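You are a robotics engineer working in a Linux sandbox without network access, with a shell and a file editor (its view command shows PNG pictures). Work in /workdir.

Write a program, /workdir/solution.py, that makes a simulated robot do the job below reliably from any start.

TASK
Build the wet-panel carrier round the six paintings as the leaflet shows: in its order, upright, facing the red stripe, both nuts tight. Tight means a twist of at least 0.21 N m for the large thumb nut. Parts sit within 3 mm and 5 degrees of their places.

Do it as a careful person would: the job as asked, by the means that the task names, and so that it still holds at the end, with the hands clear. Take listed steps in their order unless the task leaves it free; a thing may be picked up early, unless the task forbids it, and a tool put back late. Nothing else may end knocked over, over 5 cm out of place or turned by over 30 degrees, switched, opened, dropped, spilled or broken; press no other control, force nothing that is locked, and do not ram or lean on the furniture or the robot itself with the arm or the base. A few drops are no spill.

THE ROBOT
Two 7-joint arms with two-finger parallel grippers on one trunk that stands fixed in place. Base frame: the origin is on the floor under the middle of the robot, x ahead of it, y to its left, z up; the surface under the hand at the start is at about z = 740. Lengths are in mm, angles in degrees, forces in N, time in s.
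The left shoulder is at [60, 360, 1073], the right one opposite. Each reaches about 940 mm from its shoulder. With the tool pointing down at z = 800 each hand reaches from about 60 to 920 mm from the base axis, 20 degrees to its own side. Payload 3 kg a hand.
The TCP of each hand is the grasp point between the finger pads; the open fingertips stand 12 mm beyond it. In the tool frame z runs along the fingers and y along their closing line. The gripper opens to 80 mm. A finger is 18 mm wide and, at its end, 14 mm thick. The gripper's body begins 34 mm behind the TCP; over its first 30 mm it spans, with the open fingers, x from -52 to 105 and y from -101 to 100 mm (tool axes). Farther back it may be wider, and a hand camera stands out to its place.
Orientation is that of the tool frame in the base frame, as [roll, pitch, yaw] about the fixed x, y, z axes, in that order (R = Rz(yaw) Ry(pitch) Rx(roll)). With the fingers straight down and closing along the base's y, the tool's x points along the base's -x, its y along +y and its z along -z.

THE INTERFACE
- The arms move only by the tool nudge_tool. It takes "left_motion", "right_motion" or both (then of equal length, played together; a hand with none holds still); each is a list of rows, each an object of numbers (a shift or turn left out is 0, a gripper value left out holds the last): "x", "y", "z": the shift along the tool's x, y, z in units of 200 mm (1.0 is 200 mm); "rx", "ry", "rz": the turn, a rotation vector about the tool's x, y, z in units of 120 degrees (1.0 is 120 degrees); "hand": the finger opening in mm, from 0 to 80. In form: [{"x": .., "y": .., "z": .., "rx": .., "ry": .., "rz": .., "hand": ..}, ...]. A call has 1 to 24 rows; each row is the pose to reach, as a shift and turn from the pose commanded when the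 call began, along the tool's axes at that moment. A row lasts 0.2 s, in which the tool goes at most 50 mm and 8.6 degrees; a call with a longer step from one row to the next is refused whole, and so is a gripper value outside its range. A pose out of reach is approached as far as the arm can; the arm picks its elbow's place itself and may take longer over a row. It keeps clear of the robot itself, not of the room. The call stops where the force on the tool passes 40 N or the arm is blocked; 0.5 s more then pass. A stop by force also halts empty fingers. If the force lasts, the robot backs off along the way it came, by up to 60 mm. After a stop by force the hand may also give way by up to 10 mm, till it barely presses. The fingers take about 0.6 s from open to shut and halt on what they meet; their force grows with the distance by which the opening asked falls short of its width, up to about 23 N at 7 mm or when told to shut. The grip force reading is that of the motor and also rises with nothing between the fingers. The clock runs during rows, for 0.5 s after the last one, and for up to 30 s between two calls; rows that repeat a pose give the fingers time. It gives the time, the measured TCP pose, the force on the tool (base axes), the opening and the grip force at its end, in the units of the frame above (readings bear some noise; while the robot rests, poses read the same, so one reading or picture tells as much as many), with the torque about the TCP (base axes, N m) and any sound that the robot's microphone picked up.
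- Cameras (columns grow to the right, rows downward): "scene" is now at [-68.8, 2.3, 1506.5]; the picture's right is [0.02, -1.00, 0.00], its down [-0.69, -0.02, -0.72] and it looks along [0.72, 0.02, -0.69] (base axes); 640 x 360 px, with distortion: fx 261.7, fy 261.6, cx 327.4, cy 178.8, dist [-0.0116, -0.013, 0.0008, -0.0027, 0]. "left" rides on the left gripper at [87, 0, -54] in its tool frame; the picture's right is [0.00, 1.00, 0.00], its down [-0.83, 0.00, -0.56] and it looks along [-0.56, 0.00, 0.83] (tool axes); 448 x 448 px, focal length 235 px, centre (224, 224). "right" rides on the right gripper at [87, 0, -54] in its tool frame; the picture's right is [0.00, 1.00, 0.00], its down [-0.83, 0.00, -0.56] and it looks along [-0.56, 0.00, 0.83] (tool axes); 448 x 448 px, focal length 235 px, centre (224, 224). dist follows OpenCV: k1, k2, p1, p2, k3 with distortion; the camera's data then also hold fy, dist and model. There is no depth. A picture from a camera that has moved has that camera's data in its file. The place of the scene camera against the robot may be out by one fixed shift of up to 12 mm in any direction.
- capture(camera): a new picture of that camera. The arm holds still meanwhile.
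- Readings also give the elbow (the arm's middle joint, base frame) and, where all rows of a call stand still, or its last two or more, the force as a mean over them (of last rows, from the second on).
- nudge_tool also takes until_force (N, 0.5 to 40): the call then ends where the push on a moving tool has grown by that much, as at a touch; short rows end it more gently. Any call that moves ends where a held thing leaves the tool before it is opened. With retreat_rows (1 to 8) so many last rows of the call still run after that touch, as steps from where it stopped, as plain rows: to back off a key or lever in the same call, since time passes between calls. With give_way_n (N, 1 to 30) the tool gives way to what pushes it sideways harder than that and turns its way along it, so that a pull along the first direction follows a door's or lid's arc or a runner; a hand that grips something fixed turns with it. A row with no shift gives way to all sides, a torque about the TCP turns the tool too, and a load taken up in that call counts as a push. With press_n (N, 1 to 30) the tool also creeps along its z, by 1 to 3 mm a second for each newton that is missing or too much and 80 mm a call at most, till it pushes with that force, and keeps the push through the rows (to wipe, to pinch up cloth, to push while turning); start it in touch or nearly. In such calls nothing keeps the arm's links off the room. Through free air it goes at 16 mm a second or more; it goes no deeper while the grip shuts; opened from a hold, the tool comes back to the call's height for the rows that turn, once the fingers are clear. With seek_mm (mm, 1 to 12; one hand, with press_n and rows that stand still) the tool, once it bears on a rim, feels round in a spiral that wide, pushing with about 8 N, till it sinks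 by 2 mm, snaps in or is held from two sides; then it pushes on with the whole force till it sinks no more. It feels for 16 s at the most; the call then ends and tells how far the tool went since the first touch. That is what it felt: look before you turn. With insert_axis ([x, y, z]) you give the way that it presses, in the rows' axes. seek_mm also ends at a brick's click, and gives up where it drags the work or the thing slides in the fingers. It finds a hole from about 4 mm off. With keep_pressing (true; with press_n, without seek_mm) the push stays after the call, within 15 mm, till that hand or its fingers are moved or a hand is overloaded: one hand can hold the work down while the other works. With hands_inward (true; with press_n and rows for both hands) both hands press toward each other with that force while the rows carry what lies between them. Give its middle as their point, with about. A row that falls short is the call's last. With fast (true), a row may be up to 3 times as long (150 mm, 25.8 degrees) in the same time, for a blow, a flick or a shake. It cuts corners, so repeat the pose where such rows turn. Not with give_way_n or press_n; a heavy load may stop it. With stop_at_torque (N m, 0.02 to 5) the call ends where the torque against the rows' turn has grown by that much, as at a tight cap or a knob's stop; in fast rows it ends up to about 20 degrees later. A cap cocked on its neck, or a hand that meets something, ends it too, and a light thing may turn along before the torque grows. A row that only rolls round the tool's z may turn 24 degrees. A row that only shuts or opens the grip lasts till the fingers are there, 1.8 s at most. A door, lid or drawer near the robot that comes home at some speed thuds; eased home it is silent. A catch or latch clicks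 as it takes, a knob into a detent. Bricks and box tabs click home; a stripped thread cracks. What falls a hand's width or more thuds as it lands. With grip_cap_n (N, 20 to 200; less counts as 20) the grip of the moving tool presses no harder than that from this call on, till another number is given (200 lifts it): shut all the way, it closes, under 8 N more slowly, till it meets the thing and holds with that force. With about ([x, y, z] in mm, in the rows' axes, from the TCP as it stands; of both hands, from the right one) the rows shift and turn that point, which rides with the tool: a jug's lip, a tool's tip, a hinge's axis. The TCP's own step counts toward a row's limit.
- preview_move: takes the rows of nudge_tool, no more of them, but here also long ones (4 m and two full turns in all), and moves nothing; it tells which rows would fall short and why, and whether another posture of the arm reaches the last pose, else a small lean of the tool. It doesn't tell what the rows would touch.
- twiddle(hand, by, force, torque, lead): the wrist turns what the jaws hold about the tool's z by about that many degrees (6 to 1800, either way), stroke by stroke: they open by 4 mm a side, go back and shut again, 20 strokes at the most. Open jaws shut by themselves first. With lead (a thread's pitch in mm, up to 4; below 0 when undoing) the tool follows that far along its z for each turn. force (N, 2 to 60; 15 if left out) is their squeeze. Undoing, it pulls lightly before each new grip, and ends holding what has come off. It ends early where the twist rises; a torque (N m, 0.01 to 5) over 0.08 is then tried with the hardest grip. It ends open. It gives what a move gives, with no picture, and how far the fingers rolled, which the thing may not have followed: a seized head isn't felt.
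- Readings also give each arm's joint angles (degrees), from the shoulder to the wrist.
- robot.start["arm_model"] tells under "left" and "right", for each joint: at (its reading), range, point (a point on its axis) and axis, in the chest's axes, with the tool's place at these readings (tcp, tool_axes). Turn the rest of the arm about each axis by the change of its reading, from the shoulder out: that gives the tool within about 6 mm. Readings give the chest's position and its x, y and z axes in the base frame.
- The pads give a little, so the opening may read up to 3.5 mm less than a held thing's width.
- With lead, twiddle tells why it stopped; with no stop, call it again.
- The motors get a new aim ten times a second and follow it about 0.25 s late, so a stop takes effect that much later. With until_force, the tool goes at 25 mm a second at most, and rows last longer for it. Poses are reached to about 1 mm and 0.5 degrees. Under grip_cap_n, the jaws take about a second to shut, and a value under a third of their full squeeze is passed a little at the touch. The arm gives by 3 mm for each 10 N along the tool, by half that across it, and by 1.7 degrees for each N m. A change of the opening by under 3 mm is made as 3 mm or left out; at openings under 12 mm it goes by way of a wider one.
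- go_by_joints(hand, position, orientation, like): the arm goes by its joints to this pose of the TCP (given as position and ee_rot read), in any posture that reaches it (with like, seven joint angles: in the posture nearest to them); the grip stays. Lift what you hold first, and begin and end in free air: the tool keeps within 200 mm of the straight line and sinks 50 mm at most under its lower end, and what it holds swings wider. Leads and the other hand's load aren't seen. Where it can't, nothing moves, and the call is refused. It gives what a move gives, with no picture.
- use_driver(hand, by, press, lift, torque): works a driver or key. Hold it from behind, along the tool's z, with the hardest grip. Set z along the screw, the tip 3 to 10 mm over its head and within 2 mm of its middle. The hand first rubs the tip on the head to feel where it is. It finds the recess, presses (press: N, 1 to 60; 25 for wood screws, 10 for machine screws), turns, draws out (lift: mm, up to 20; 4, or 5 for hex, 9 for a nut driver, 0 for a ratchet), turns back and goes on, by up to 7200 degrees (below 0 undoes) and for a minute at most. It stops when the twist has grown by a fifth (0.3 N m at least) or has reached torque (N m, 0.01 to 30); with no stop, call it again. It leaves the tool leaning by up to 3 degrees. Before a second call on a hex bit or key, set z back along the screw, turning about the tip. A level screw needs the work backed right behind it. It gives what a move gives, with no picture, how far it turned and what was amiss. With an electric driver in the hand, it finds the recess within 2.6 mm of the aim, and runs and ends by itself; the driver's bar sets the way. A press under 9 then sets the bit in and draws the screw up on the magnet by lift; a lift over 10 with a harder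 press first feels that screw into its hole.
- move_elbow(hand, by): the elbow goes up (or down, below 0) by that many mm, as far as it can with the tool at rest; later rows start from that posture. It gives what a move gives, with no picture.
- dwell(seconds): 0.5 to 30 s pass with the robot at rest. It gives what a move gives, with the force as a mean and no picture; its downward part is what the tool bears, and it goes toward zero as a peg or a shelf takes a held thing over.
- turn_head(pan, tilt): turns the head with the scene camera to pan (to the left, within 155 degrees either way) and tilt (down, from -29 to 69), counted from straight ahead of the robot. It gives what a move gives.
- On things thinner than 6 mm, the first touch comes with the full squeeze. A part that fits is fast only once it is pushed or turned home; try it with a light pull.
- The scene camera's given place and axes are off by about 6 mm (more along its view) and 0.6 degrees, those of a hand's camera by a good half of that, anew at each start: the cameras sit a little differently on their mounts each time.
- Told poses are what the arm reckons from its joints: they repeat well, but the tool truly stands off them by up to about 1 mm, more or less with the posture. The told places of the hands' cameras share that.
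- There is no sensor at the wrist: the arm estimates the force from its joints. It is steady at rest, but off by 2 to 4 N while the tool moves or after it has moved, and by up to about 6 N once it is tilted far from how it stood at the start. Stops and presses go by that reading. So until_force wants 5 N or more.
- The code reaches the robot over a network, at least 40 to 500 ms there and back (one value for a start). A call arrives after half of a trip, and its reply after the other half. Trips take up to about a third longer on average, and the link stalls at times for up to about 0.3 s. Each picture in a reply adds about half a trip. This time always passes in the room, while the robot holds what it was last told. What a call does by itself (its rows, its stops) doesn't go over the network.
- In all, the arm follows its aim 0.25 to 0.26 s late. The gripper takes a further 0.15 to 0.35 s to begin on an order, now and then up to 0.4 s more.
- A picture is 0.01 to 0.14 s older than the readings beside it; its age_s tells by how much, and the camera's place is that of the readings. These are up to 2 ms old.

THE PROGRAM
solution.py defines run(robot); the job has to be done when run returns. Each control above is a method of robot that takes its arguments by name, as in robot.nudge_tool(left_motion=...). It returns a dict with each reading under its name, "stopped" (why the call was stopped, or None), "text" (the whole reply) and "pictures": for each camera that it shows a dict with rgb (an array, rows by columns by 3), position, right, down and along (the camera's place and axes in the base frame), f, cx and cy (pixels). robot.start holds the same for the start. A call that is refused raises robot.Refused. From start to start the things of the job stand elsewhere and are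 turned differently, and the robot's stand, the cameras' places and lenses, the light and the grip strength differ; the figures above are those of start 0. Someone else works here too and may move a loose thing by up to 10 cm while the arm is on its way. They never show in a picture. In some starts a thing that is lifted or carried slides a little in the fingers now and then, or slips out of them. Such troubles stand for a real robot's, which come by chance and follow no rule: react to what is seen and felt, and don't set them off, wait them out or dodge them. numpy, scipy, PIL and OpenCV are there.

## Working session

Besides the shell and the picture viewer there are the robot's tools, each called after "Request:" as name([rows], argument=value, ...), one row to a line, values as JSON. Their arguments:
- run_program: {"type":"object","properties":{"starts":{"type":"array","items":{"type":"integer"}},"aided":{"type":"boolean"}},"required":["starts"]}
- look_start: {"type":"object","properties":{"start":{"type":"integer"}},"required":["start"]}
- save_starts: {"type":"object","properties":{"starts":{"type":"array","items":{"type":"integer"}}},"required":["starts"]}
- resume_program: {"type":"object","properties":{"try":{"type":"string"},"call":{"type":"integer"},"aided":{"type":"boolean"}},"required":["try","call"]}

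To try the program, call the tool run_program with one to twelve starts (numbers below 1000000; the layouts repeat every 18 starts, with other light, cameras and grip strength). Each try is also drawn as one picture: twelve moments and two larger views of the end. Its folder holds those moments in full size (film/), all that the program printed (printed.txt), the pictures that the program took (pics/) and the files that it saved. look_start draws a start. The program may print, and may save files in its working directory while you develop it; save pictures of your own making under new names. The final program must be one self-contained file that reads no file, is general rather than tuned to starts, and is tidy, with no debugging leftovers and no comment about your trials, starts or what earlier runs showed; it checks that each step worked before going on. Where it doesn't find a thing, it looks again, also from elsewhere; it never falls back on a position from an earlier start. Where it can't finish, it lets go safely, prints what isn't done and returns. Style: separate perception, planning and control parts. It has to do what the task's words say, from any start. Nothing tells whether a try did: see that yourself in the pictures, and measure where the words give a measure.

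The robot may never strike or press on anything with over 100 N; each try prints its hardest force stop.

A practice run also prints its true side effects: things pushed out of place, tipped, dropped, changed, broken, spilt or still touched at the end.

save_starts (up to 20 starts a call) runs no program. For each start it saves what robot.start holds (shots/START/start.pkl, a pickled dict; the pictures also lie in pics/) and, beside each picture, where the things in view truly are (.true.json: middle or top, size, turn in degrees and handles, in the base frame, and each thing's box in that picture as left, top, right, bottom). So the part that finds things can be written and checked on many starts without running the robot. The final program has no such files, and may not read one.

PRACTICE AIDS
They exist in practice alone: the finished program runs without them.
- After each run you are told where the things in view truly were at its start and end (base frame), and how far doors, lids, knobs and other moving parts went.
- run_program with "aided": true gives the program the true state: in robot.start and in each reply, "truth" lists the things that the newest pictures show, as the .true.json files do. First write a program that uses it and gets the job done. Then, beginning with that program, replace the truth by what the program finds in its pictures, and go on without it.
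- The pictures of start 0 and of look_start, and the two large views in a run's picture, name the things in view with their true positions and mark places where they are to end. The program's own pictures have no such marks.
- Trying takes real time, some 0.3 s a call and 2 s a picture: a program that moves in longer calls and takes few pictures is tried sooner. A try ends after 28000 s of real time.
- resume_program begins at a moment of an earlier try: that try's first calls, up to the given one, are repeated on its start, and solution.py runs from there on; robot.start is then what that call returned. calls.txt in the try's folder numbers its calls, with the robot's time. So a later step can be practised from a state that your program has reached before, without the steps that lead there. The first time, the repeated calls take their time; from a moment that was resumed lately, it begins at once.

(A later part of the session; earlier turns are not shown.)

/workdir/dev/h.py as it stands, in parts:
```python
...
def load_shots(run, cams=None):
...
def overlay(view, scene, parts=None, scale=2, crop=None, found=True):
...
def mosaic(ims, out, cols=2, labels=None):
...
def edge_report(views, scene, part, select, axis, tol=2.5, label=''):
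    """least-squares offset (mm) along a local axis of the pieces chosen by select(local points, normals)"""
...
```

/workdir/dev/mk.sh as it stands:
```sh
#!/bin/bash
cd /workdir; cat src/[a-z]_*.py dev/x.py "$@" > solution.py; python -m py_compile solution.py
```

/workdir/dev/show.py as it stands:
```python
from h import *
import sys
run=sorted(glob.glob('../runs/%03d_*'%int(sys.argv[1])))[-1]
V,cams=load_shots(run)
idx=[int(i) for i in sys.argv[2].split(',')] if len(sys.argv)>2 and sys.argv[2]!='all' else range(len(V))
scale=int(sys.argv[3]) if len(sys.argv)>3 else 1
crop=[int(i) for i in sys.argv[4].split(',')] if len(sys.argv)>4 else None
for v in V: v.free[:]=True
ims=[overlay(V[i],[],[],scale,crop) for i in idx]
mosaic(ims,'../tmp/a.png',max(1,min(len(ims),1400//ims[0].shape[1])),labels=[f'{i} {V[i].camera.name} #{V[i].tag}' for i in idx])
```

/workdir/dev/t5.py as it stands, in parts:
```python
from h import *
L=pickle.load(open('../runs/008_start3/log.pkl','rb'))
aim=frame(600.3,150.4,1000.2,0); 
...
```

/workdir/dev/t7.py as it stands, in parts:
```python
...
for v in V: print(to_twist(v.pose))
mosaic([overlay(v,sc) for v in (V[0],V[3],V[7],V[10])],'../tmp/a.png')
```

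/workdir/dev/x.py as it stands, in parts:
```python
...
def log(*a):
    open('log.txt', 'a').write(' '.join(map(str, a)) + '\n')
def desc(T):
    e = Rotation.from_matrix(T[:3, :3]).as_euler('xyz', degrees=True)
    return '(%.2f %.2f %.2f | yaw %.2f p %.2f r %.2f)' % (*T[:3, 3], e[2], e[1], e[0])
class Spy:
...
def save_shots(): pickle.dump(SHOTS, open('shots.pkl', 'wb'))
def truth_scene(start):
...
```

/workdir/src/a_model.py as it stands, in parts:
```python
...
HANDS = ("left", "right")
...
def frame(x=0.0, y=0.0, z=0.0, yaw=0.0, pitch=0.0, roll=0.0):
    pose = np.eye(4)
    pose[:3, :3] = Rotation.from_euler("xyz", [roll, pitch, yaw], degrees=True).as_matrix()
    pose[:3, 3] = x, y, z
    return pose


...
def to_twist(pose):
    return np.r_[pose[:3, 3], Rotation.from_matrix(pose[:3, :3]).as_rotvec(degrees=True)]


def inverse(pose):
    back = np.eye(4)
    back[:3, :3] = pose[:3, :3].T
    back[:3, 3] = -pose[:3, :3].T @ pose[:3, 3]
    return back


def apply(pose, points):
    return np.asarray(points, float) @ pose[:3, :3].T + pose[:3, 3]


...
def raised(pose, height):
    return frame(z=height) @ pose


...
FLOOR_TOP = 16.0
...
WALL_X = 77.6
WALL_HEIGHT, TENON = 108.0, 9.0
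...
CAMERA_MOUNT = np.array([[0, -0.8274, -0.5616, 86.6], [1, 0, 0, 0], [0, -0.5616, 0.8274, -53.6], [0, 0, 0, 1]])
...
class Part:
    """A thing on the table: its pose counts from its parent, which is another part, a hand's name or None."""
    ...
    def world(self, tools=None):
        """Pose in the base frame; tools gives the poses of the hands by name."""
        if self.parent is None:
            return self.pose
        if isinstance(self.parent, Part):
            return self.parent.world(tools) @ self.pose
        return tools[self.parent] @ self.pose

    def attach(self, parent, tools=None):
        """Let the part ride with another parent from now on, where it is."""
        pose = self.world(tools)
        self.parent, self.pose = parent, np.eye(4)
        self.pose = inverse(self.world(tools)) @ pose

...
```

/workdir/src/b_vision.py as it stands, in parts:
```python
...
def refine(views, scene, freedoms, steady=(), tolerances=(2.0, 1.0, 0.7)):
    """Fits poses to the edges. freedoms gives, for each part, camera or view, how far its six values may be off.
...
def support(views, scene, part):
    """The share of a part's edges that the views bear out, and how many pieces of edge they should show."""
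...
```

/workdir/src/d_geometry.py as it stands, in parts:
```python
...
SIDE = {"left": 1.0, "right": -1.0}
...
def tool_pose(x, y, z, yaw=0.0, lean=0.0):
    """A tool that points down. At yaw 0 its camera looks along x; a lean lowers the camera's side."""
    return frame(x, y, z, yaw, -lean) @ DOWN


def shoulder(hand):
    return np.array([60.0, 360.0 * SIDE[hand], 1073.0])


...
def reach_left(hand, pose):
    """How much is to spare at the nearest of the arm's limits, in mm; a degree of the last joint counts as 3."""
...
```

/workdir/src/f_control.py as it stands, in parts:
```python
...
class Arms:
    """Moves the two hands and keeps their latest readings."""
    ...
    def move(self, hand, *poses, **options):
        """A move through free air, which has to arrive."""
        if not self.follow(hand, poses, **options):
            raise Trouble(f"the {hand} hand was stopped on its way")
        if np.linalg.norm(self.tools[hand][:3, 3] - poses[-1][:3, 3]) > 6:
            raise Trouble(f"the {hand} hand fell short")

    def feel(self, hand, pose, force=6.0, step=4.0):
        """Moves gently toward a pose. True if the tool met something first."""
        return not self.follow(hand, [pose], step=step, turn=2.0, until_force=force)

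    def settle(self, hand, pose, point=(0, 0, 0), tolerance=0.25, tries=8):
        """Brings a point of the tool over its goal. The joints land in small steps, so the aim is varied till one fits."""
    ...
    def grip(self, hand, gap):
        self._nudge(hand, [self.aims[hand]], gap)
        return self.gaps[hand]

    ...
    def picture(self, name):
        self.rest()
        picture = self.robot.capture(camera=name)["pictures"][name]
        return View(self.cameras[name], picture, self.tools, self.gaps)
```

View /workdir/tmp/a.png

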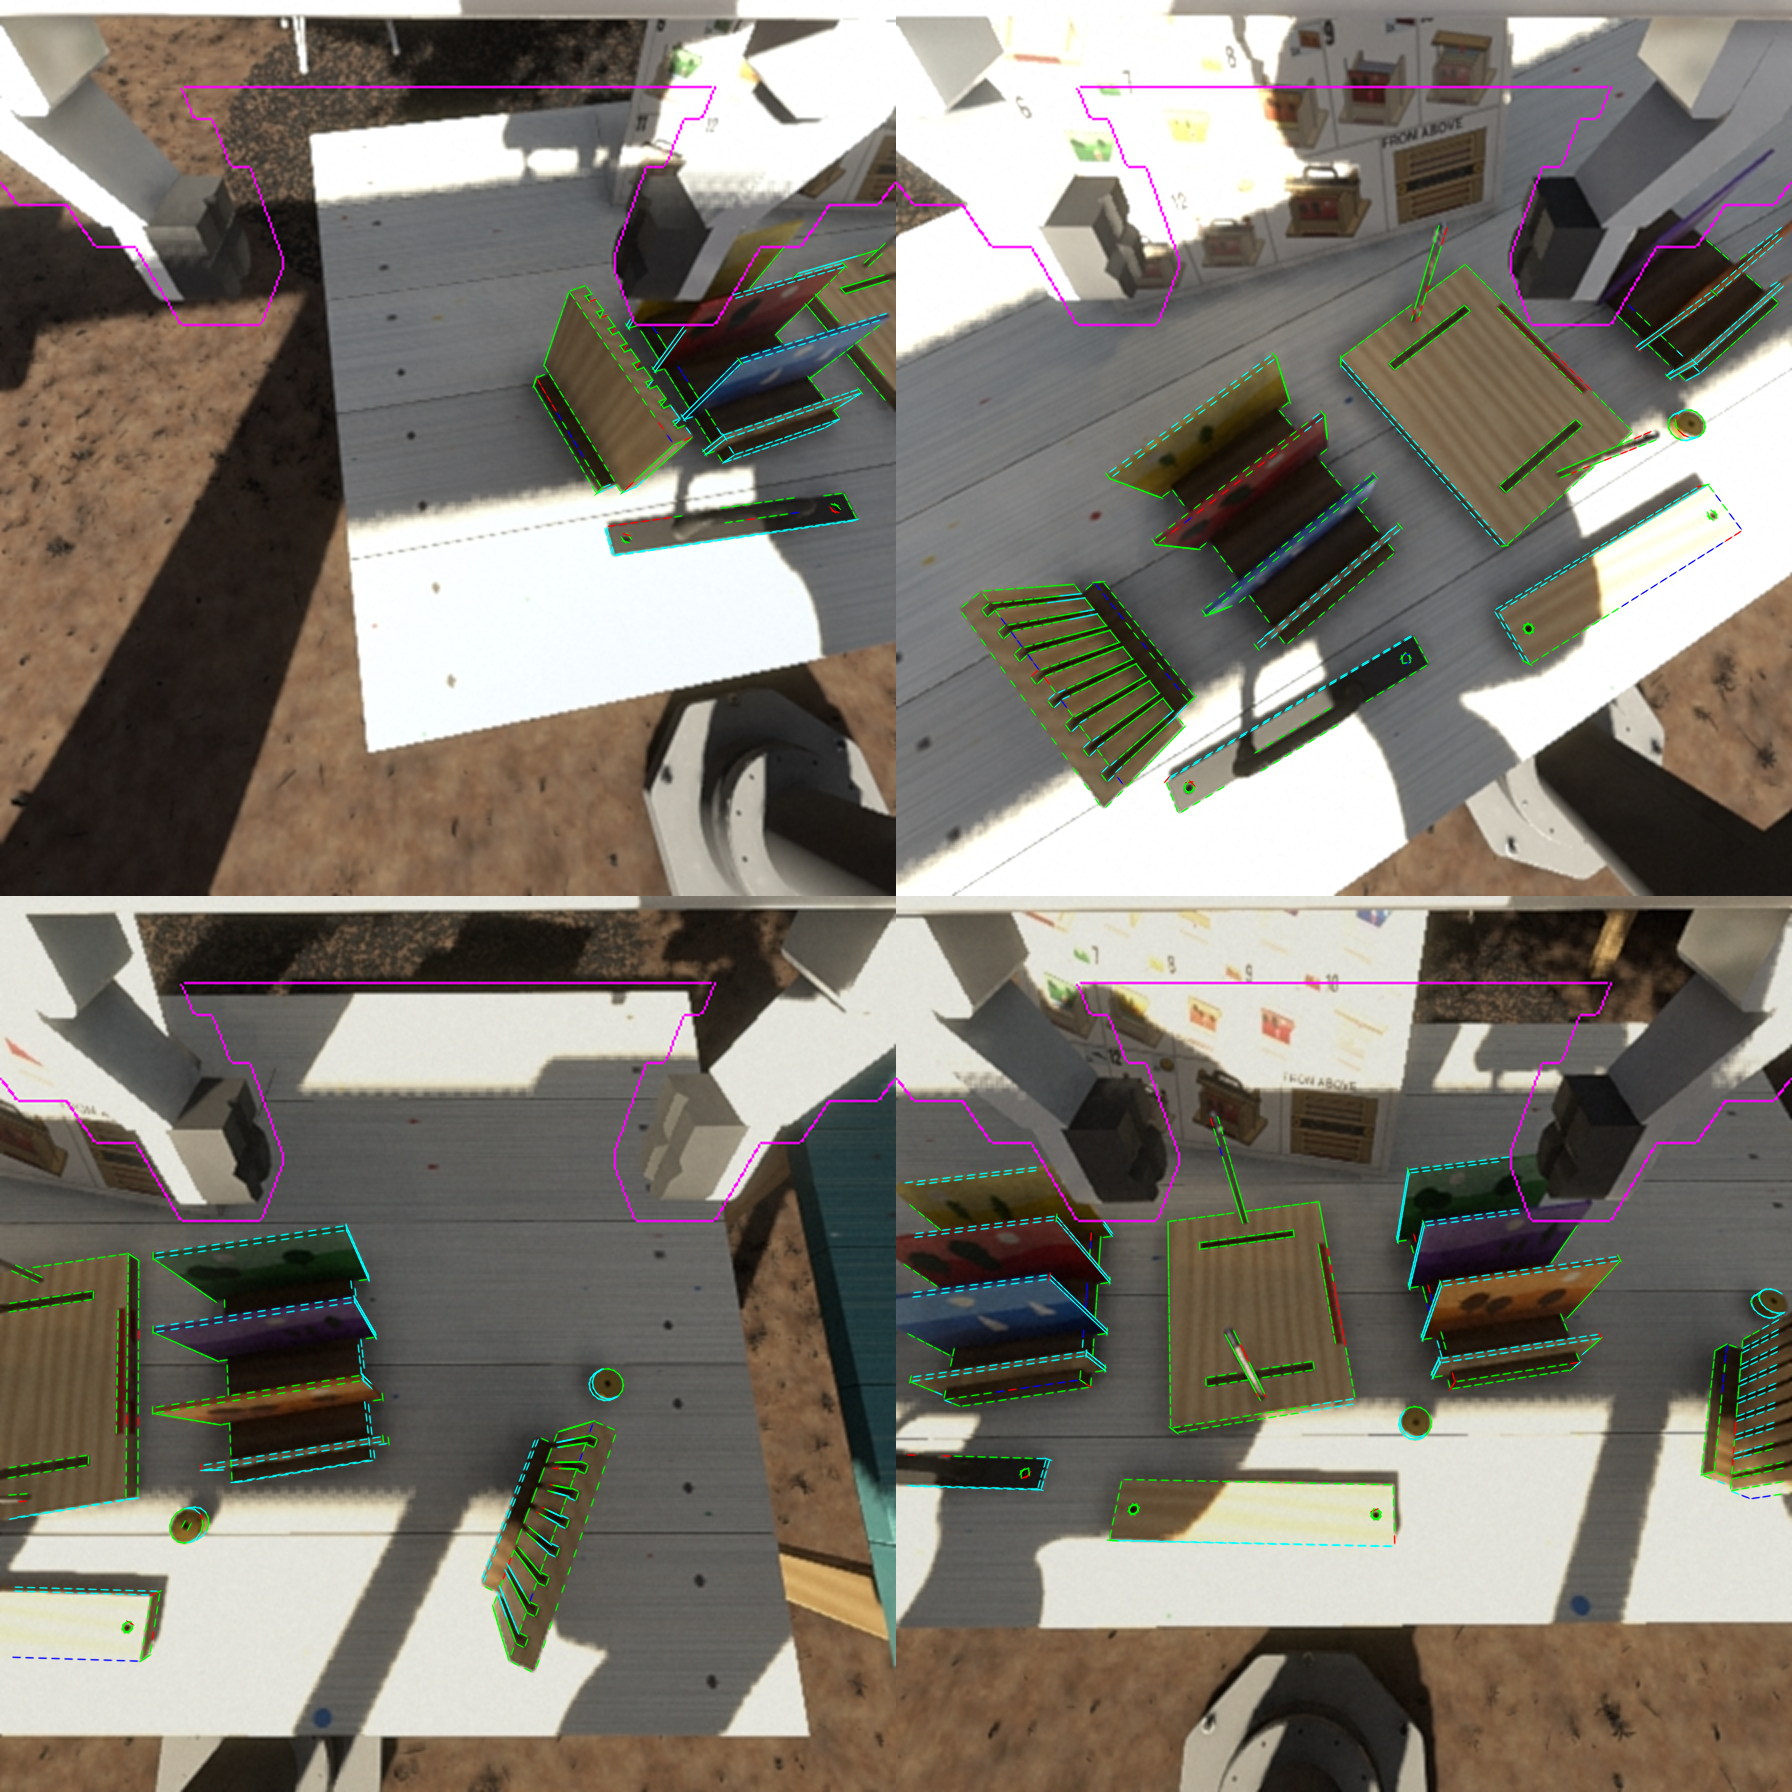

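```bash
cd /workdir; cat >> src/d_geometry.py <<'E'


def look_pose(target, distance, heading, elevation):
    """The tool pose from which its camera looks at a point, with that heading and from that angle above."""
    pose = tool_pose(0, 0, 0, heading, 55.8 - elevation)
    eye = pose @ CAMERA_MOUNT
    pose[:3, 3] = np.asarray(target) - distance * eye[:3, 2] - eye[:3, 3]
    return pose
E
cat >> dev/x.py <<'E'
PARK = {h: tool_pose(330, 620 * SIDE[h], 1100) for h in HANDS}
VIEW_SLACK = (.5, .5, .5, .06, .06, .06)
def survey(a, start):
    sc = truth_scene(start); V = []
    for h in HANDS: a.move(h, raised(a.tools[h], 1080 - a.tools[h][2, 3]), PARK[h])
    for h in HANDS:
        s = SIDE[h]
        for x, y, z, yaw, pitch in ((480, 520, 1100, -10, -10), (600, 330, 1080, -70, -10), (620, 130, 1100, -30, -20), (600, 130, 1080, 60, -10)):
            a.move(h, tool_pose(x, y * s + 50, z, yaw * s, pitch)); V.append(a.picture(h))
        a.move(h, PARK[h])
    fr = {p: (3, 3, 0, 0, 0, 2) for p in sc}; fr.update({a.cameras[h]: (3, 3, 3, .4, .4, .4) for h in HANDS})
    refine(V, sc, fr, tolerances=(4, 3, 2, 1))
    fr.update({v: VIEW_SLACK for v in V}); refine(V, sc, fr, tolerances=(1, .7))
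    for h in HANDS: log(h, to_twist(a.cameras[h].pose))
    return sc
def dump(a, sc, name):
    idx = {p: i for i, p in enumerate(sc)}
    pickle.dump(dict(parts=[(p.kind, p.pose, idx.get(p.parent, p.parent) if p.parent is not None else None, p.name) for p in sc], cams={k: c.pose for k, c in a.cameras.items()}), open(name + '.pkl', 'wb'))
    log('=== dump', name, 'at call', a.robot.n)
def load(a, path):
    d = pickle.load(open(path, 'rb')); sc = [Part(k, p, par, n) for k, p, par, n in d['parts']]
    for p in sc:
        if isinstance(p.parent, int): p.parent = sc[p.parent]
    for k, p in d['cams'].items(): a.cameras[k].pose = p
    return sc
def run(robot):
    try: test(Spy(robot))
    finally: save_shots()
def kind(sc, k, key=lambda p: -p.pose[1, 3]): return sorted([p for p in sc if p.kind == k], key=key)
E
cat > dev/e3.py <<'E'
def test(robot):
    a = Arms(robot); sc = survey(a, 3); dump(a, sc, 's0')
    floor = kind(sc, 'floor')[0]; wall = kind(sc, 'wall')[0]
    h, o = 'left', 'right'
    G = tool_pose(0, -27, WALL_HEIGHT - 1, 90)
    a.move(h, raised(wall.pose @ G, 200), raised(wall.pose @ G, 60), gap=50)
    v = a.picture(h); refine([v], sc, {wall: (3, 3, 0, 0, 0, 2)}); log('wall', desc(wall.pose), support([v], sc, wall))
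    a.move(h, raised(wall.pose @ G, 20)); a.settle(h, wall.pose @ G); a.grip(h, 0)
    wall.attach(h, a.tools)
    a.feel(h, raised(a.aims[h], 15), 10); a.move(h, raised(a.aims[h], 160))
    a.move(h, tool_pose(560, 40, 1060, 90)); a.picture(h); dump(a, sc, 's1')
    for yaw, el, d in ((90, 0, 200), (70, 0, 200), (90, -10, 180)):
        p = look_pose(apply(a.tools[h], (20, 0, 112)), d + 60, yaw, el); log('reach', reach_left('right', p))
        a.move('right', p); a.picture('right')
    dump(a, sc, 's2')
E
dev/mk.sh dev/e3.py
```

```text
(no output)
```

Request:
run_program(starts=[3], aided=true)

```text
start 3: the program ran to its end; ended at 78 s after 55 calls; force stops 0; side effects: pc end0 is still touched; picture: runs/012_start3/film.png
truly, at the start (base frame, mm): carrier floor middle [631.0, 11.0, 816.0], turned 9.0 degrees; grooved end wall middle [589.0, 406.0, 805.0], turned -77.0 degrees; plywood guard middle [553.0, 224.0, 763.0], turned -81.0 degrees; grooved end wall middle [513.0, -439.0, 805.0], turned 66.0 degrees; plywood guard middle [567.0, -238.0, 763.0], turned -81.0 degrees; landscape painting middle [666.0, -222.0, 795.0], turned -81.0 degrees; landscape painting middle [593.0, 230.0, 795.0], turned -81.0 degrees; landscape painting middle [725.0, -213.0, 795.0], turned -81.0 degrees; landscape painting middle [712.0, 248.0, 795.0], turned -81.0 degrees; landscape painting middle [607.0, -232.0, 795.0], turned -81.0 degrees; landscape painting middle [652.0, 239.0, 795.0], turned -81.0 degrees; clamping bar middle [433.0, -4.0, 746.0], turned -92.0 degrees; carrying handle middle [471.0, 300.0, 767.0], turned 88.0 degrees; large thumb nut middle [508.0, -143.0, 747.0], turned 0.0 degrees; large thumb nut middle [629.0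, -510.0, 747.0], turned 38.0 degrees; slotted drying block middle [633.0, 236.0, 750.0], turned -81.0 degrees
truly, at the end (base frame, mm): carrier floor middle [631.0, 11.0, 816.0], turned 9.0 degrees; grooved end wall middle [559.0, 68.0, 1001.0], turned -1.0 degrees; plywood guard middle [553.0, 224.0, 763.0], turned -81.0 degrees; grooved end wall middle [513.0, -439.0, 805.0], turned 66.0 degrees; plywood guard middle [567.0, -238.0, 763.0], turned -81.0 degrees; landscape painting middle [666.0, -222.0, 795.0], turned -81.0 degrees; landscape painting middle [593.0, 230.0, 795.0], turned -81.0 degrees; landscape painting middle [725.0, -213.0, 795.0], turned -81.0 degrees; landscape painting middle [712.0, 248.0, 795.0], turned -81.0 degrees; landscape painting middle [607.0, -232.0, 795.0], turned -81.0 degrees; landscape painting middle [652.0, 239.0, 795.0], turned -81.0 degrees; clamping bar middle [433.0, -4.0, 746.0], turned -92.0 degrees; carrying handle middle [471.0, 300.0, 767.0], turned 88.0 degrees; large thumb nut middle [508.0, -143.0, 747.0], turned 0.0 degrees; slotted drying block middle [646.0, -225.0, 750.0], turned -81.0 degrees; slotted drying block middle [633.0, 236.0, 750.0], turned -81.0 degrees
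```

```bash
cd /workdir; d=$(ls -d runs/* | tail -1); echo $d; cut -c1-200 $d/log.txt | tail -32; cd dev; python show.py 12 9,10,11 3 124,160,324,300
```

```text
runs/012_start3
  #28 nudge r 14  [330.1, -619.8, 1100.0] [179.8, -0.2, -179.8] F [-0.8, 1.8, -2.2] M [-0.01, 0.09, -0.14] gap 80.0 
left [-2.69 -0.98  1.16  0.22 -0.18 -0.12]
right [ 1.79  0.89  3.2  -0.29  0.06  0.31]
=== dump s0 at call 28
  #29 nudge l 12  [562.6, 400.4, 923.6] [179.9, 0.1, -167.1] F [-0.7, 0.9, -0.9] M [0.0, -0.14, 0.24] gap 49.9 
  #31 capture left shot 8
wall (588.12 406.31 756.00 | yaw -76.81 p 0.00 r 0.00) (np.float64(0.9030046328141389), np.float64(65.82747393734148))
  #32 nudge l 1  [562.2, 400.0, 883.0] [179.9, 0.0, -166.6] F [-0.8, -1.1, 2.0] M [0.25, -0.3, -0.02] gap 49.9 
  #33 nudge l 2  [561.6, 399.9, 863.0] [179.9, 0.0, -166.6] F [-0.7, -1.6, -0.4] M [0.21, -0.27, 0.0] gap 49.9 
  #34 nudge l 1  [561.5, 399.9, 864.1] [179.9, 0.0, -166.7] F [-0.7, -1.6, -0.7] M [0.17, -0.28, 0.0] gap 49.9 
  #35 nudge l 1  [561.7, 400.9, 863.1] [179.9, 0.0, -166.6] F [-0.9, -1.9, 1.2] M [0.27, -0.36, -0.03] gap 49.9 
  #36 nudge l 1  [562.6, 399.7, 864.1] [179.9, 0.0, -166.7] F [-1.5, 0.5, 0.5] M [0.1, -0.36, 0.0] gap 49.9 
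  #37 nudge l 1  [561.6, 399.8, 863.1] [179.9, 0.0, -166.7] F [-0.3, 0.0, 1.5] M [0.18, -0.26, -0.01] gap 49.9 
  #38 nudge l 1  [561.6, 401.1, 864.1] [179.9, 0.0, -166.7] F [-0.8, 0.7, 0.1] M [0.07, -0.28, -0.02] gap 49.9 
  #39 nudge l 1  [561.5, 399.9, 862.7] [179.9, 0.0, -166.7] F [-1.0, 2.1, 0.1] M [-0.04, -0.29, -0.06] gap 49.9 
  #40 nudge l 1  [562.1, 399.9, 864.5] [179.9, 0.0, -166.6] F [-1.7, 1.6, -1.1] M [0.03, -0.34, -0.01] gap 49.9 
  #41 nudge l 1  [562.1, 399.8, 864.5] [179.9, 0.0, -166.7] F [-1.6, 1.5, -1.3] M [0.05, -0.42, -0.01] gap 16.0 
  #42 nudge l 4 {'until_force': 10} [562.4, 399.7, 879.1] [179.9, -0.1, -166.7] F [0.5, 1.0, -4.1] M [-0.08, -0.09, -0.17] gap 16.0 
  #43 nudge l 4  [562.5, 400.6, 1039.7] [179.9, -0.1, -166.6] F [-1.0, 0.2, -2.1] M [0.0, -0.33, 0.01] gap 16.0 
  #44 nudge l 11  [558.7, 40.7, 1061.0] [-179.9, 0.0, -90.3] F [-0.6, 0.8, -2.9] M [-0.05, -0.39, 0.1] gap 16.0 
  #46 capture left shot 9
=== dump s1 at call 46
reach 182.59852037328204
  #47 nudge r 15  [557.9, -147.3, 989.9] [179.9, 55.9, -90.2] F [0.4, 0.5, 0.1] M [0.12, 0.03, 0.07] gap 80.0 
  #49 capture right shot 10
reach 90.85942724881187
  #50 nudge r 3  [501.6, -137.9, 990.5] [179.7, 55.6, -110.4] F [1.4, 1.2, 1.6] M [0.06, 0.12, 0.11] gap 80.0 
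  #52 capture right shot 11
reach 189.9008431362131
  #53 nudge r 3  [559.0, -132.1, 963.8] [-179.9, 65.7, -90.0] F [-0.6, -0.1, -0.4] M [0.38, -0.18, -0.01] gap 80.0 
  #55 capture right shot 12
=== dump s2 at call 55
```

View /workdir/tmp/a.png

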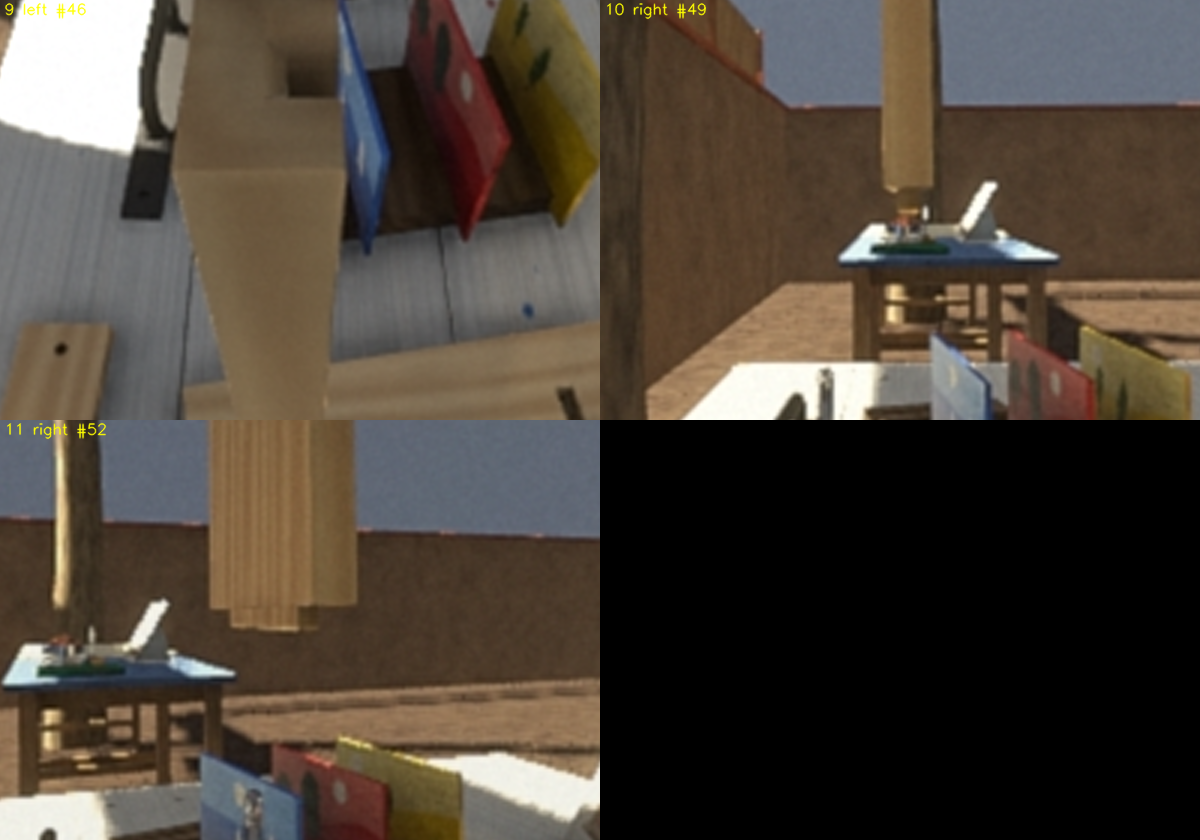

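```bash
cd /workdir/dev; cat >> h.py <<'E'

def load_state(path, cams):
    d = pickle.load(open(path, 'rb')); sc = [Part(k, p, par, n) for k, p, par, n in d['parts']]
    for p in sc:
        if isinstance(p.parent, int): p.parent = sc[p.parent]
    for k, p in d['cams'].items(): cams[k].pose = p
    return sc
VIEW_SLACK = (.5, .5, .5, .06, .06, .06)
E
cat > t8.py <<'E'
from h import *
V,cams=load_shots('../runs/012_start3'); sc=load_state('../runs/012_start3/s2.pkl',cams)
W=[p for p in sc if p.parent=='left'][0]
use=V[9:13]
print(desc(W.pose))
err=refine(use,sc,{W:(2,2,2,2,2,2),**{v:(1,1,1,.1,.1,.1) for v in use[1:]}},tolerances=(3,2,1,.7)); print(desc(W.pose),err[W]); print([to_twist(v.pose) for v in use])
near=lambda a,b,t=0.05: abs(a-b)<t
for vs in ([V[10]],[V[11]],[V[12]]):
  edge_report(vs,sc,W,lambda L: near(L[:,0],4)&(L[:,2]<0),X,label='tenon +x')
  edge_report(vs,sc,W,lambda L: near(L[:,0],-4)&(L[:,2]<0),X,label='tenon -x')
  edge_report(vs,sc,W,lambda L: near(L[:,2],-9),Z,label='tenon bottom')
  edge_report(vs,sc,W,lambda L: near(L[:,2],0),Z,label='shoulder')
mosaic([overlay(v,sc,[W],8,(180,190,270,260)) for v in use[1:]]+[overlay(V[12],sc,[],8,(180,190,270,260))],'../tmp/a.png')
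L=pickle.load(open('../runs/008_start3/log.pkl','rb'))
P=np.array([l[2] for l in L])-[60,360,0]; az=np.degrees(np.arctan2(P[:,1],P[:,0]))
print(np.round(np.sort(az),3))
E
python t8.py
```

```text
(-26.8 0.2 108.5 | yaw -89.89 p 0.10 r -180.00)
(-26.6 0.1 108.4 | yaw -89.91 p 0.35 r -179.79) [0.22 0.27 0.15 0.11 0.11 0.08]
[array([0., 0., 0., 0., 0., 0.]), array([ 0.14, -0.39,  0.46,  0.02,  0.  , -0.  ]), array([-0.27, -0.47, -0.12, -0.01,  0.01,  0.  ]), array([ 0.2 , -0.23,  0.22,  0.02,  0.01,  0.01])]
tenon +x               n=  1 median 1.16  iqr 0.00
tenon -x               n=  1 median -0.32  iqr 0.00
tenon bottom           n=  1 median -0.10  iqr 0.00
shoulder none
tenon +x none
tenon -x               n=  2 median 0.23  iqr 0.13
tenon bottom           n=  8 median -0.27  iqr 0.25
shoulder               n= 22 median -0.00  iqr 0.80
tenon +x none
tenon -x none
tenon bottom           n=  2 median 0.89  iqr 0.74
shoulder               n=  3 median 0.23  iqr 1.37
[-21.45 -21.43 -21.41 -21.4  -21.4  -21.4  -21.36 -21.35 -21.34 -21.32 -21.31 -21.29 -21.28 -21.26 -21.25 -21.21 -21.2  -21.17 -21.16 -21.14 -21.14 -21.14 -21.14 -21.14 -21.13 -21.13 -21.13 -21.13
 -21.13 -21.11 -21.11 -21.11 -21.11 -21.11 -21.11 -21.11 -21.11 -21.11 -21.11 -21.1  -21.1  -21.1  -21.1  -21.1  -21.1  -21.1  -21.1  -21.1  -21.1  -21.1  -21.1  -21.1  -21.1  -21.09 -21.09 -21.09
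 -21.09 -21.08 -21.08 -21.08 -21.08 -21.08 -21.08 -21.08 -21.08 -21.08 -21.08 -21.08 -21.08 -21.08 -21.08 -21.08 -21.08 -21.08 -21.08 -21.08 -21.07 -21.07 -21.07 -21.05 -21.05 -21.05 -21.05 -21.04
 -21.03 -21.03 -21.02 -21.02 -21.01 -21.01 -21.01 -21.   -21.   -21.   -21.   -20.99 -20.99 -20.99 -20.99 -20.98 -20.96 -20.96 -20.96 -20.95 -20.93 -20.92 -20.92 -20.92 -20.92 -20.92 -20.92 -20.92
 -20.92 -20.91 -20.91 -20.9  -20.87 -20.87 -20.87 -20.87 -20.87 -20.87 -20.86 -20.86 -20.86 -20.86 -20.86 -20.84 -20.84 -20.84 -20.84 -20.84 -20.84 -20.83 -20.82 -20.81 -20.8  -20.8  -20.72 -20.72
 -20.68 -20.67 -20.64 -20.63 -20.63 -20.59 -20.58 -20.55 -20.51 -20.48 -20.48 -20.44 -20.37 -20.29 -20.27 -20.24 -20.24 -20.19 -20.17 -20.16 -20.04 -20.02 -20.01 -20.   -19.99 -19.99 -19.98 -19.95
 -19.81 -19.8  -19.8  -19.77 -19.77 -19.56 -19.49 -19.46]
```

View /workdir/tmp/a.png

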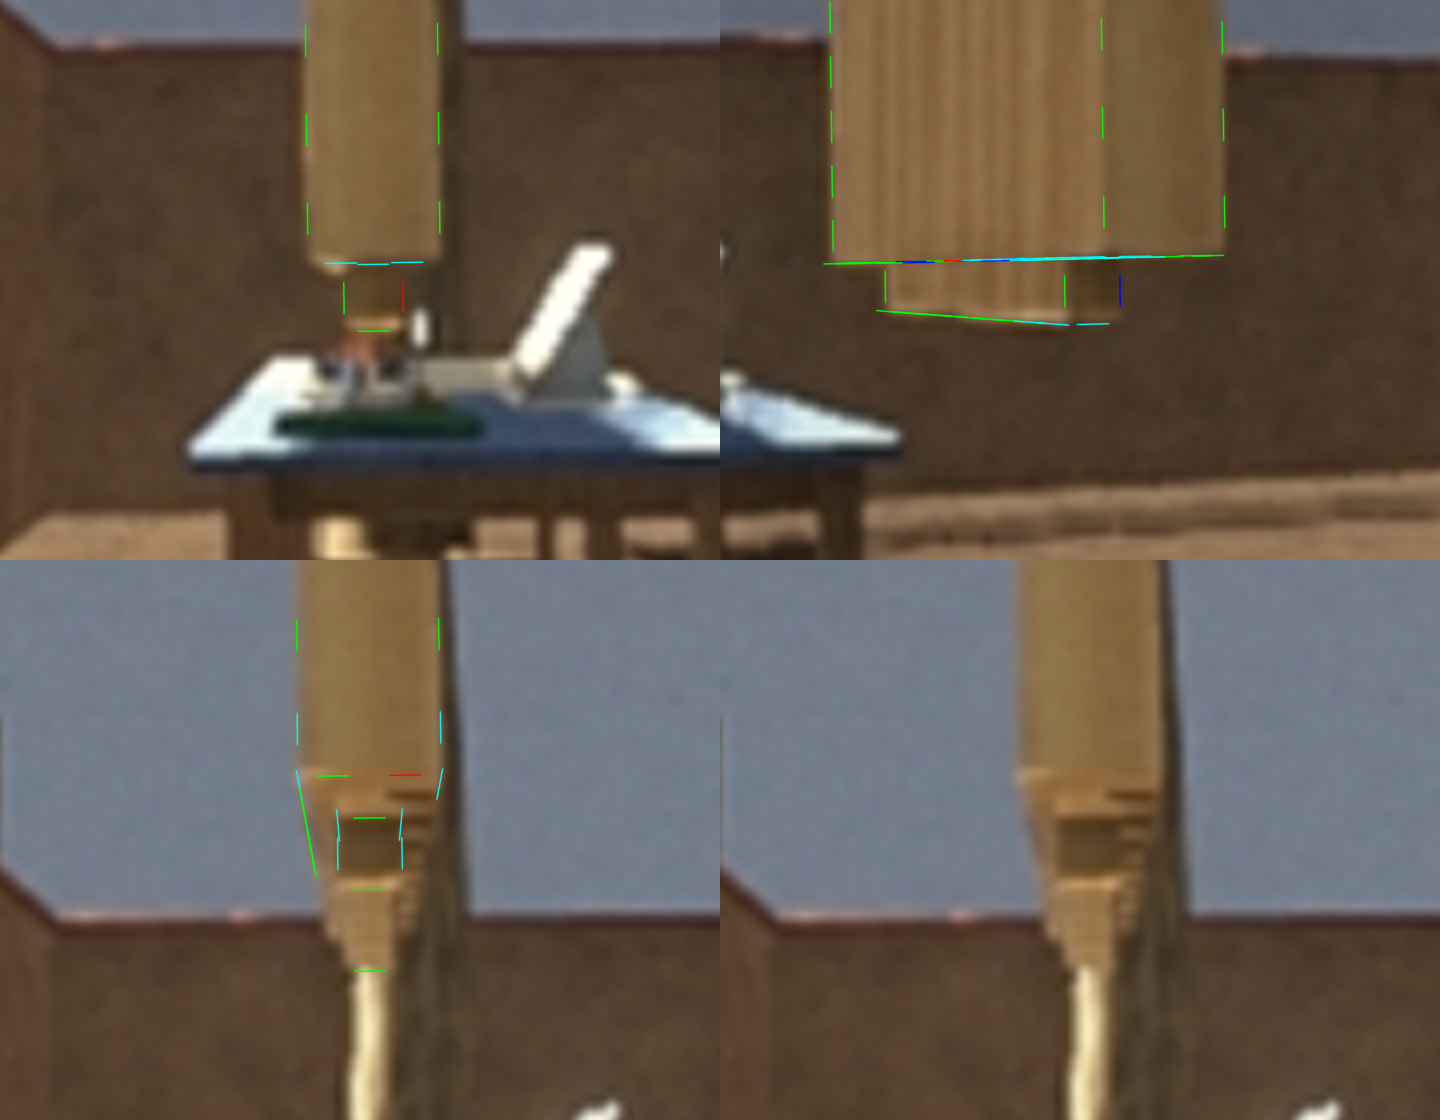

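```bash
cd /workdir; cat > dev/e4.py <<'E'
def test(robot):
    a = Arms(robot); sc = load(a, '/workdir/runs/012_start3/s1.pkl')
    floor = kind(sc, 'floor')[0]; wall = [p for p in sc if p.parent == 'left'][0]
    h, o = 'left', 'right'
    seat = frame(WALL_X, 0, FLOOR_TOP, 180)
    goal = lambda up, dx=0, dy=0: floor.pose @ seat @ frame(dx, dy, up) @ inverse(wall.pose)
    a.move(h, goal(190), goal(30))
    for dx, dy in ((0, 0), (.7, 0), (-.7, 0), (1.3, 0), (-1.3, 0), (0, .7), (0, -.7), (0, 1.3), (0, -1.3), (2, 0), (0, 2), (1, 1)):
        a.move(h, goal(14))
        v = a.picture(h)
        err = refine([v], sc, {wall: (.5, 2, 2, 2, .7, .7), floor: (2, 2, 0, 0, 0, 1), v: VIEW_SLACK}, tolerances=(3, 2, 1, .7))
        log('wall', desc(wall.pose), 'floor', desc(floor.pose), np.round(support([v], sc, wall), 2), np.round(support([v], sc, floor), 2))
        tip = apply(wall.pose, (0, 0, -TENON))
        a.settle(h, goal(11, dx, dy), tip, 0.3, 4)
        rel = lambda: desc(inverse(floor.pose @ seat) @ wall.world(a.tools))
        log('TRY', dx, dy, rel())
        met = a.feel(h, raised(a.aims[h], -12), 8, 1.5)
        log('  RESULT', met, rel(), a.forces[h])
        a.move(h, raised(a.aims[h], 14), step=8)
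E
dev/mk.sh dev/e4.py
```

```text
(no output)
```

Request:
resume_program(try="012_start3", call=46, aided=true)

```text
start 3: the program ran to its end; ended at 165 s after 97 calls; force stops 0; side effects: pc end0 is still touched; picture: runs/013_start3/film.png
truly, at the start (base frame, mm): carrier floor middle [631.0, 11.0, 816.0], turned 9.0 degrees; grooved end wall middle [589.0, 406.0, 805.0], turned -77.0 degrees; plywood guard middle [553.0, 224.0, 763.0], turned -81.0 degrees; grooved end wall middle [513.0, -439.0, 805.0], turned 66.0 degrees; plywood guard middle [567.0, -238.0, 763.0], turned -81.0 degrees; landscape painting middle [666.0, -222.0, 795.0], turned -81.0 degrees; landscape painting middle [593.0, 230.0, 795.0], turned -81.0 degrees; landscape painting middle [725.0, -213.0, 795.0], turned -81.0 degrees; landscape painting middle [712.0, 248.0, 795.0], turned -81.0 degrees; landscape painting middle [607.0, -232.0, 795.0], turned -81.0 degrees; landscape painting middle [652.0, 239.0, 795.0], turned -81.0 degrees; clamping bar middle [433.0, -4.0, 746.0], turned -92.0 degrees; carrying handle middle [471.0, 300.0, 767.0], turned 88.0 degrees; large thumb nut middle [508.0, -143.0, 747.0], turned 0.0 degrees; large thumb nut middle [629.0, -510.0, 747.0], turned 38.0 degrees; slotted drying block middle [633.0, 236.0, 750.0], turned -81.0 degrees
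truly, at the end (base frame, mm): carrier floor middle [631.0, 11.0, 816.0], turned 9.0 degrees; grooved end wall middle [707.0, 21.0, 826.0], turned -171.0 degrees; plywood guard middle [553.0, 224.0, 763.0], turned -81.0 degrees; grooved end wall middle [513.0, -439.0, 805.0], turned 66.0 degrees; plywood guard middle [567.0, -238.0, 763.0], turned -81.0 degrees; landscape painting middle [666.0, -222.0, 795.0], turned -81.0 degrees; landscape painting middle [593.0, 230.0, 795.0], turned -81.0 degrees; landscape painting middle [725.0, -213.0, 795.0], turned -81.0 degrees; landscape painting middle [712.0, 248.0, 795.0], turned -81.0 degrees; landscape painting middle [607.0, -232.0, 795.0], turned -81.0 degrees; landscape painting middle [652.0, 239.0, 795.0], turned -81.0 degrees; clamping bar middle [433.0, -4.0, 746.0], turned -92.0 degrees; carrying handle middle [471.0, 300.0, 767.0], turned 88.0 degrees; large thumb nut middle [508.0, -143.0, 747.0], turned 0.0 degrees; large thumb nut middle [629.0, -510.0, 747.0], turned 38.0 degrees; leaflet middle [941.0, 54.0, 873.0], turned -102.0 degrees
```

```bash
cd /workdir; d=$(ls -d runs/* | tail -1); echo $d; grep -v '^  #' $d/log.txt | cut -c1-200
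```

```text
runs/013_start3
wall (-26.82 0.11 108.27 | yaw -90.03 p 0.29 r 180.00) floor (631.15 11.66 740.00 | yaw 9.08 p 0.00 r 0.00) [ 0.76 44.5 ] [  0.86 114.75]
TRY 0 0 (-0.18 -0.08 10.83 | yaw 0.15 p -0.19 r 0.20)
  RESULT False (0.15 -0.11 -0.72 | yaw 0.15 p -0.19 r 0.10) [-1.2 -0.3  2.7]
wall (-26.63 0.32 108.46 | yaw -90.11 p 0.10 r 179.91) floor (630.91 11.55 740.00 | yaw 9.04 p 0.00 r 0.00) [ 0.76 46.42] [  0.86 111.75]
TRY 0.7 0 (0.99 -0.11 12.14 | yaw 0.28 p -0.00 r -0.09)
  RESULT False (0.18 -0.09 -0.56 | yaw 0.28 p -0.00 r -0.09) [-2.   0.6 -1.3]
wall (-26.40 0.63 108.36 | yaw -89.99 p -0.19 r -179.95) floor (630.84 11.85 740.00 | yaw 9.02 p 0.00 r 0.00) [ 0.7  44.47] [  0.84 115.71]
TRY -0.7 0 (-0.98 -0.23 12.14 | yaw -0.33 p 0.19 r 0.05)
  RESULT False (-0.43 -0.04 -0.16 | yaw -0.33 p 0.29 r 0.05) [-1.5  0.6  0.7]
wall (-26.24 0.71 108.35 | yaw -90.05 p -0.09 r 179.97) floor (631.01 11.66 740.00 | yaw 9.06 p 0.00 r 0.00) [ 0.75 44.47] [  0.85 114.73]
TRY 1.3 0 (1.85 -0.81 11.56 | yaw -0.01 p -0.21 r -0.23)
  RESULT False (0.70 -0.58 0.26 | yaw -0.01 p -0.01 r -0.23) [0.1 0.6 0. ]
wall (-26.37 1.08 108.30 | yaw -90.06 p -0.46 r -179.91) floor (630.52 11.52 740.00 | yaw 9.04 p 0.00 r 0.00) [ 0.77 44.45] [  0.81 113.74]
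TRY -1.3 0 (-1.31 0.11 12.64 | yaw 0.02 p 0.06 r 0.19)
      stopped in row 8 (left hand): the force on the tool changed by as much as was asked; the commanded pose now lies on the row's line, as far along as the tool got
  RESULT True (-1.53 0.04 5.24 | yaw 0.02 p 0.06 r 0.19) [-0.9  2.3  0.1]
wall (-26.32 1.06 108.32 | yaw -90.14 p -0.25 r 179.94) floor (631.09 11.92 740.00 | yaw 9.10 p 0.00 r 0.00) [ 0.77 44.49] [  0.86 115.73]
TRY 0 0.7 (0.07 0.93 12.02 | yaw 0.14 p -0.15 r 0.04)
      stopped in row 8 (left hand): the force on the tool changed by as much as was asked; the commanded pose now lies on the row's line, as far along as the tool got
  RESULT True (-0.26 0.49 5.12 | yaw 0.04 p -0.15 r 0.04) [-1.2  1.  -0.9]
wall (-26.33 1.06 108.30 | yaw -90.17 p -0.25 r 179.86) floor (631.31 11.69 740.00 | yaw 9.09 p 0.00 r 0.00) [ 0.76 44.5 ] [  0.79 115.74]
TRY 0 -0.7 (-0.33 -0.81 12.44 | yaw 0.18 p 0.35 r -0.04)
  RESULT False (-0.53 -0.28 0.99 | yaw 0.08 p 0.35 r 0.06) [ 0.2 -0.2 -0.3]
wall (-26.40 1.02 108.24 | yaw -90.15 p -0.18 r -179.96) floor (631.16 11.74 740.00 | yaw 9.07 p 0.00 r 0.00) [ 0.75 44.47] [  0.83 117.69]
TRY 0 1.3 (-0.02 1.26 11.56 | yaw -0.32 p -0.22 r 0.04)
      stopped in row 7 (left hand): the force on the tool changed by as much as was asked; the commanded pose now lies on the row's line, as far along as the tool got
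  RESULT True (-0.33 0.79 6.71 | yaw -0.32 p -0.22 r 0.14) [-0.3 -0.1  0.7]
wall (-26.46 1.00 108.41 | yaw -90.16 p -0.19 r 179.84) floor (631.14 11.65 740.00 | yaw 9.02 p 0.00 r 0.00) [ 0.75 44.52] [  0.89 115.74]
TRY 0 -1.3 (0.29 -1.10 11.25 | yaw 0.24 p 0.29 r -0.26)
  RESULT False (-0.14 -1.23 -0.95 | yaw 0.24 p 0.29 r -0.26) [-1.  -1.7 -0.5]
wall (-27.17 1.01 108.11 | yaw -90.14 p -0.23 r -179.50) floor (631.09 11.85 740.00 | yaw 9.08 p 0.00 r 0.00) [ 0.74 44.42] [  0.86 116.71]
TRY 2 0 (2.19 0.50 11.90 | yaw 0.16 p -0.17 r 0.09)
      stopped in row 9 (left hand): the force on the tool changed by as much as was asked; the commanded pose now lies on the row's line, as far along as the tool got
  RESULT True (0.43 0.64 6.29 | yaw 0.06 p 0.23 r 0.30) [-1.2  0.8  1.7]
wall (-27.15 1.17 108.18 | yaw -90.08 p -0.36 r -179.50) floor (630.62 11.80 740.00 | yaw 9.05 p 0.00 r 0.00) [ 0.73 44.42] [  0.86 117.73]
TRY 0 2 (0.03 2.25 12.67 | yaw 0.03 p -0.14 r 0.20)
      stopped in row 8 (left hand): the force on the tool changed by as much as was asked; the commanded pose now lies on the row's line, as far along as the tool got
  RESULT True (-0.20 0.46 6.53 | yaw 0.04 p -0.34 r -0.10) [-0.7 -0.4 -1.1]
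wall (-27.66 1.09 108.06 | yaw -90.04 p -0.24 r -179.21) floor (631.16 11.80 740.00 | yaw 9.08 p 0.00 r 0.00) [ 0.72 41.77] [  0.87 119.71]
TRY 1 1 (1.24 1.06 11.41 | yaw -0.04 p 0.04 r 0.09)
      stopped in row 6 (left hand): the force on the tool changed by as much as was asked; the commanded pose now lies on the row's line, as far along as the tool got
  RESULT True (0.27 0.90 6.35 | yaw -0.04 p 0.04 r 0.19) [-1.3 -0.7  0.6]
```

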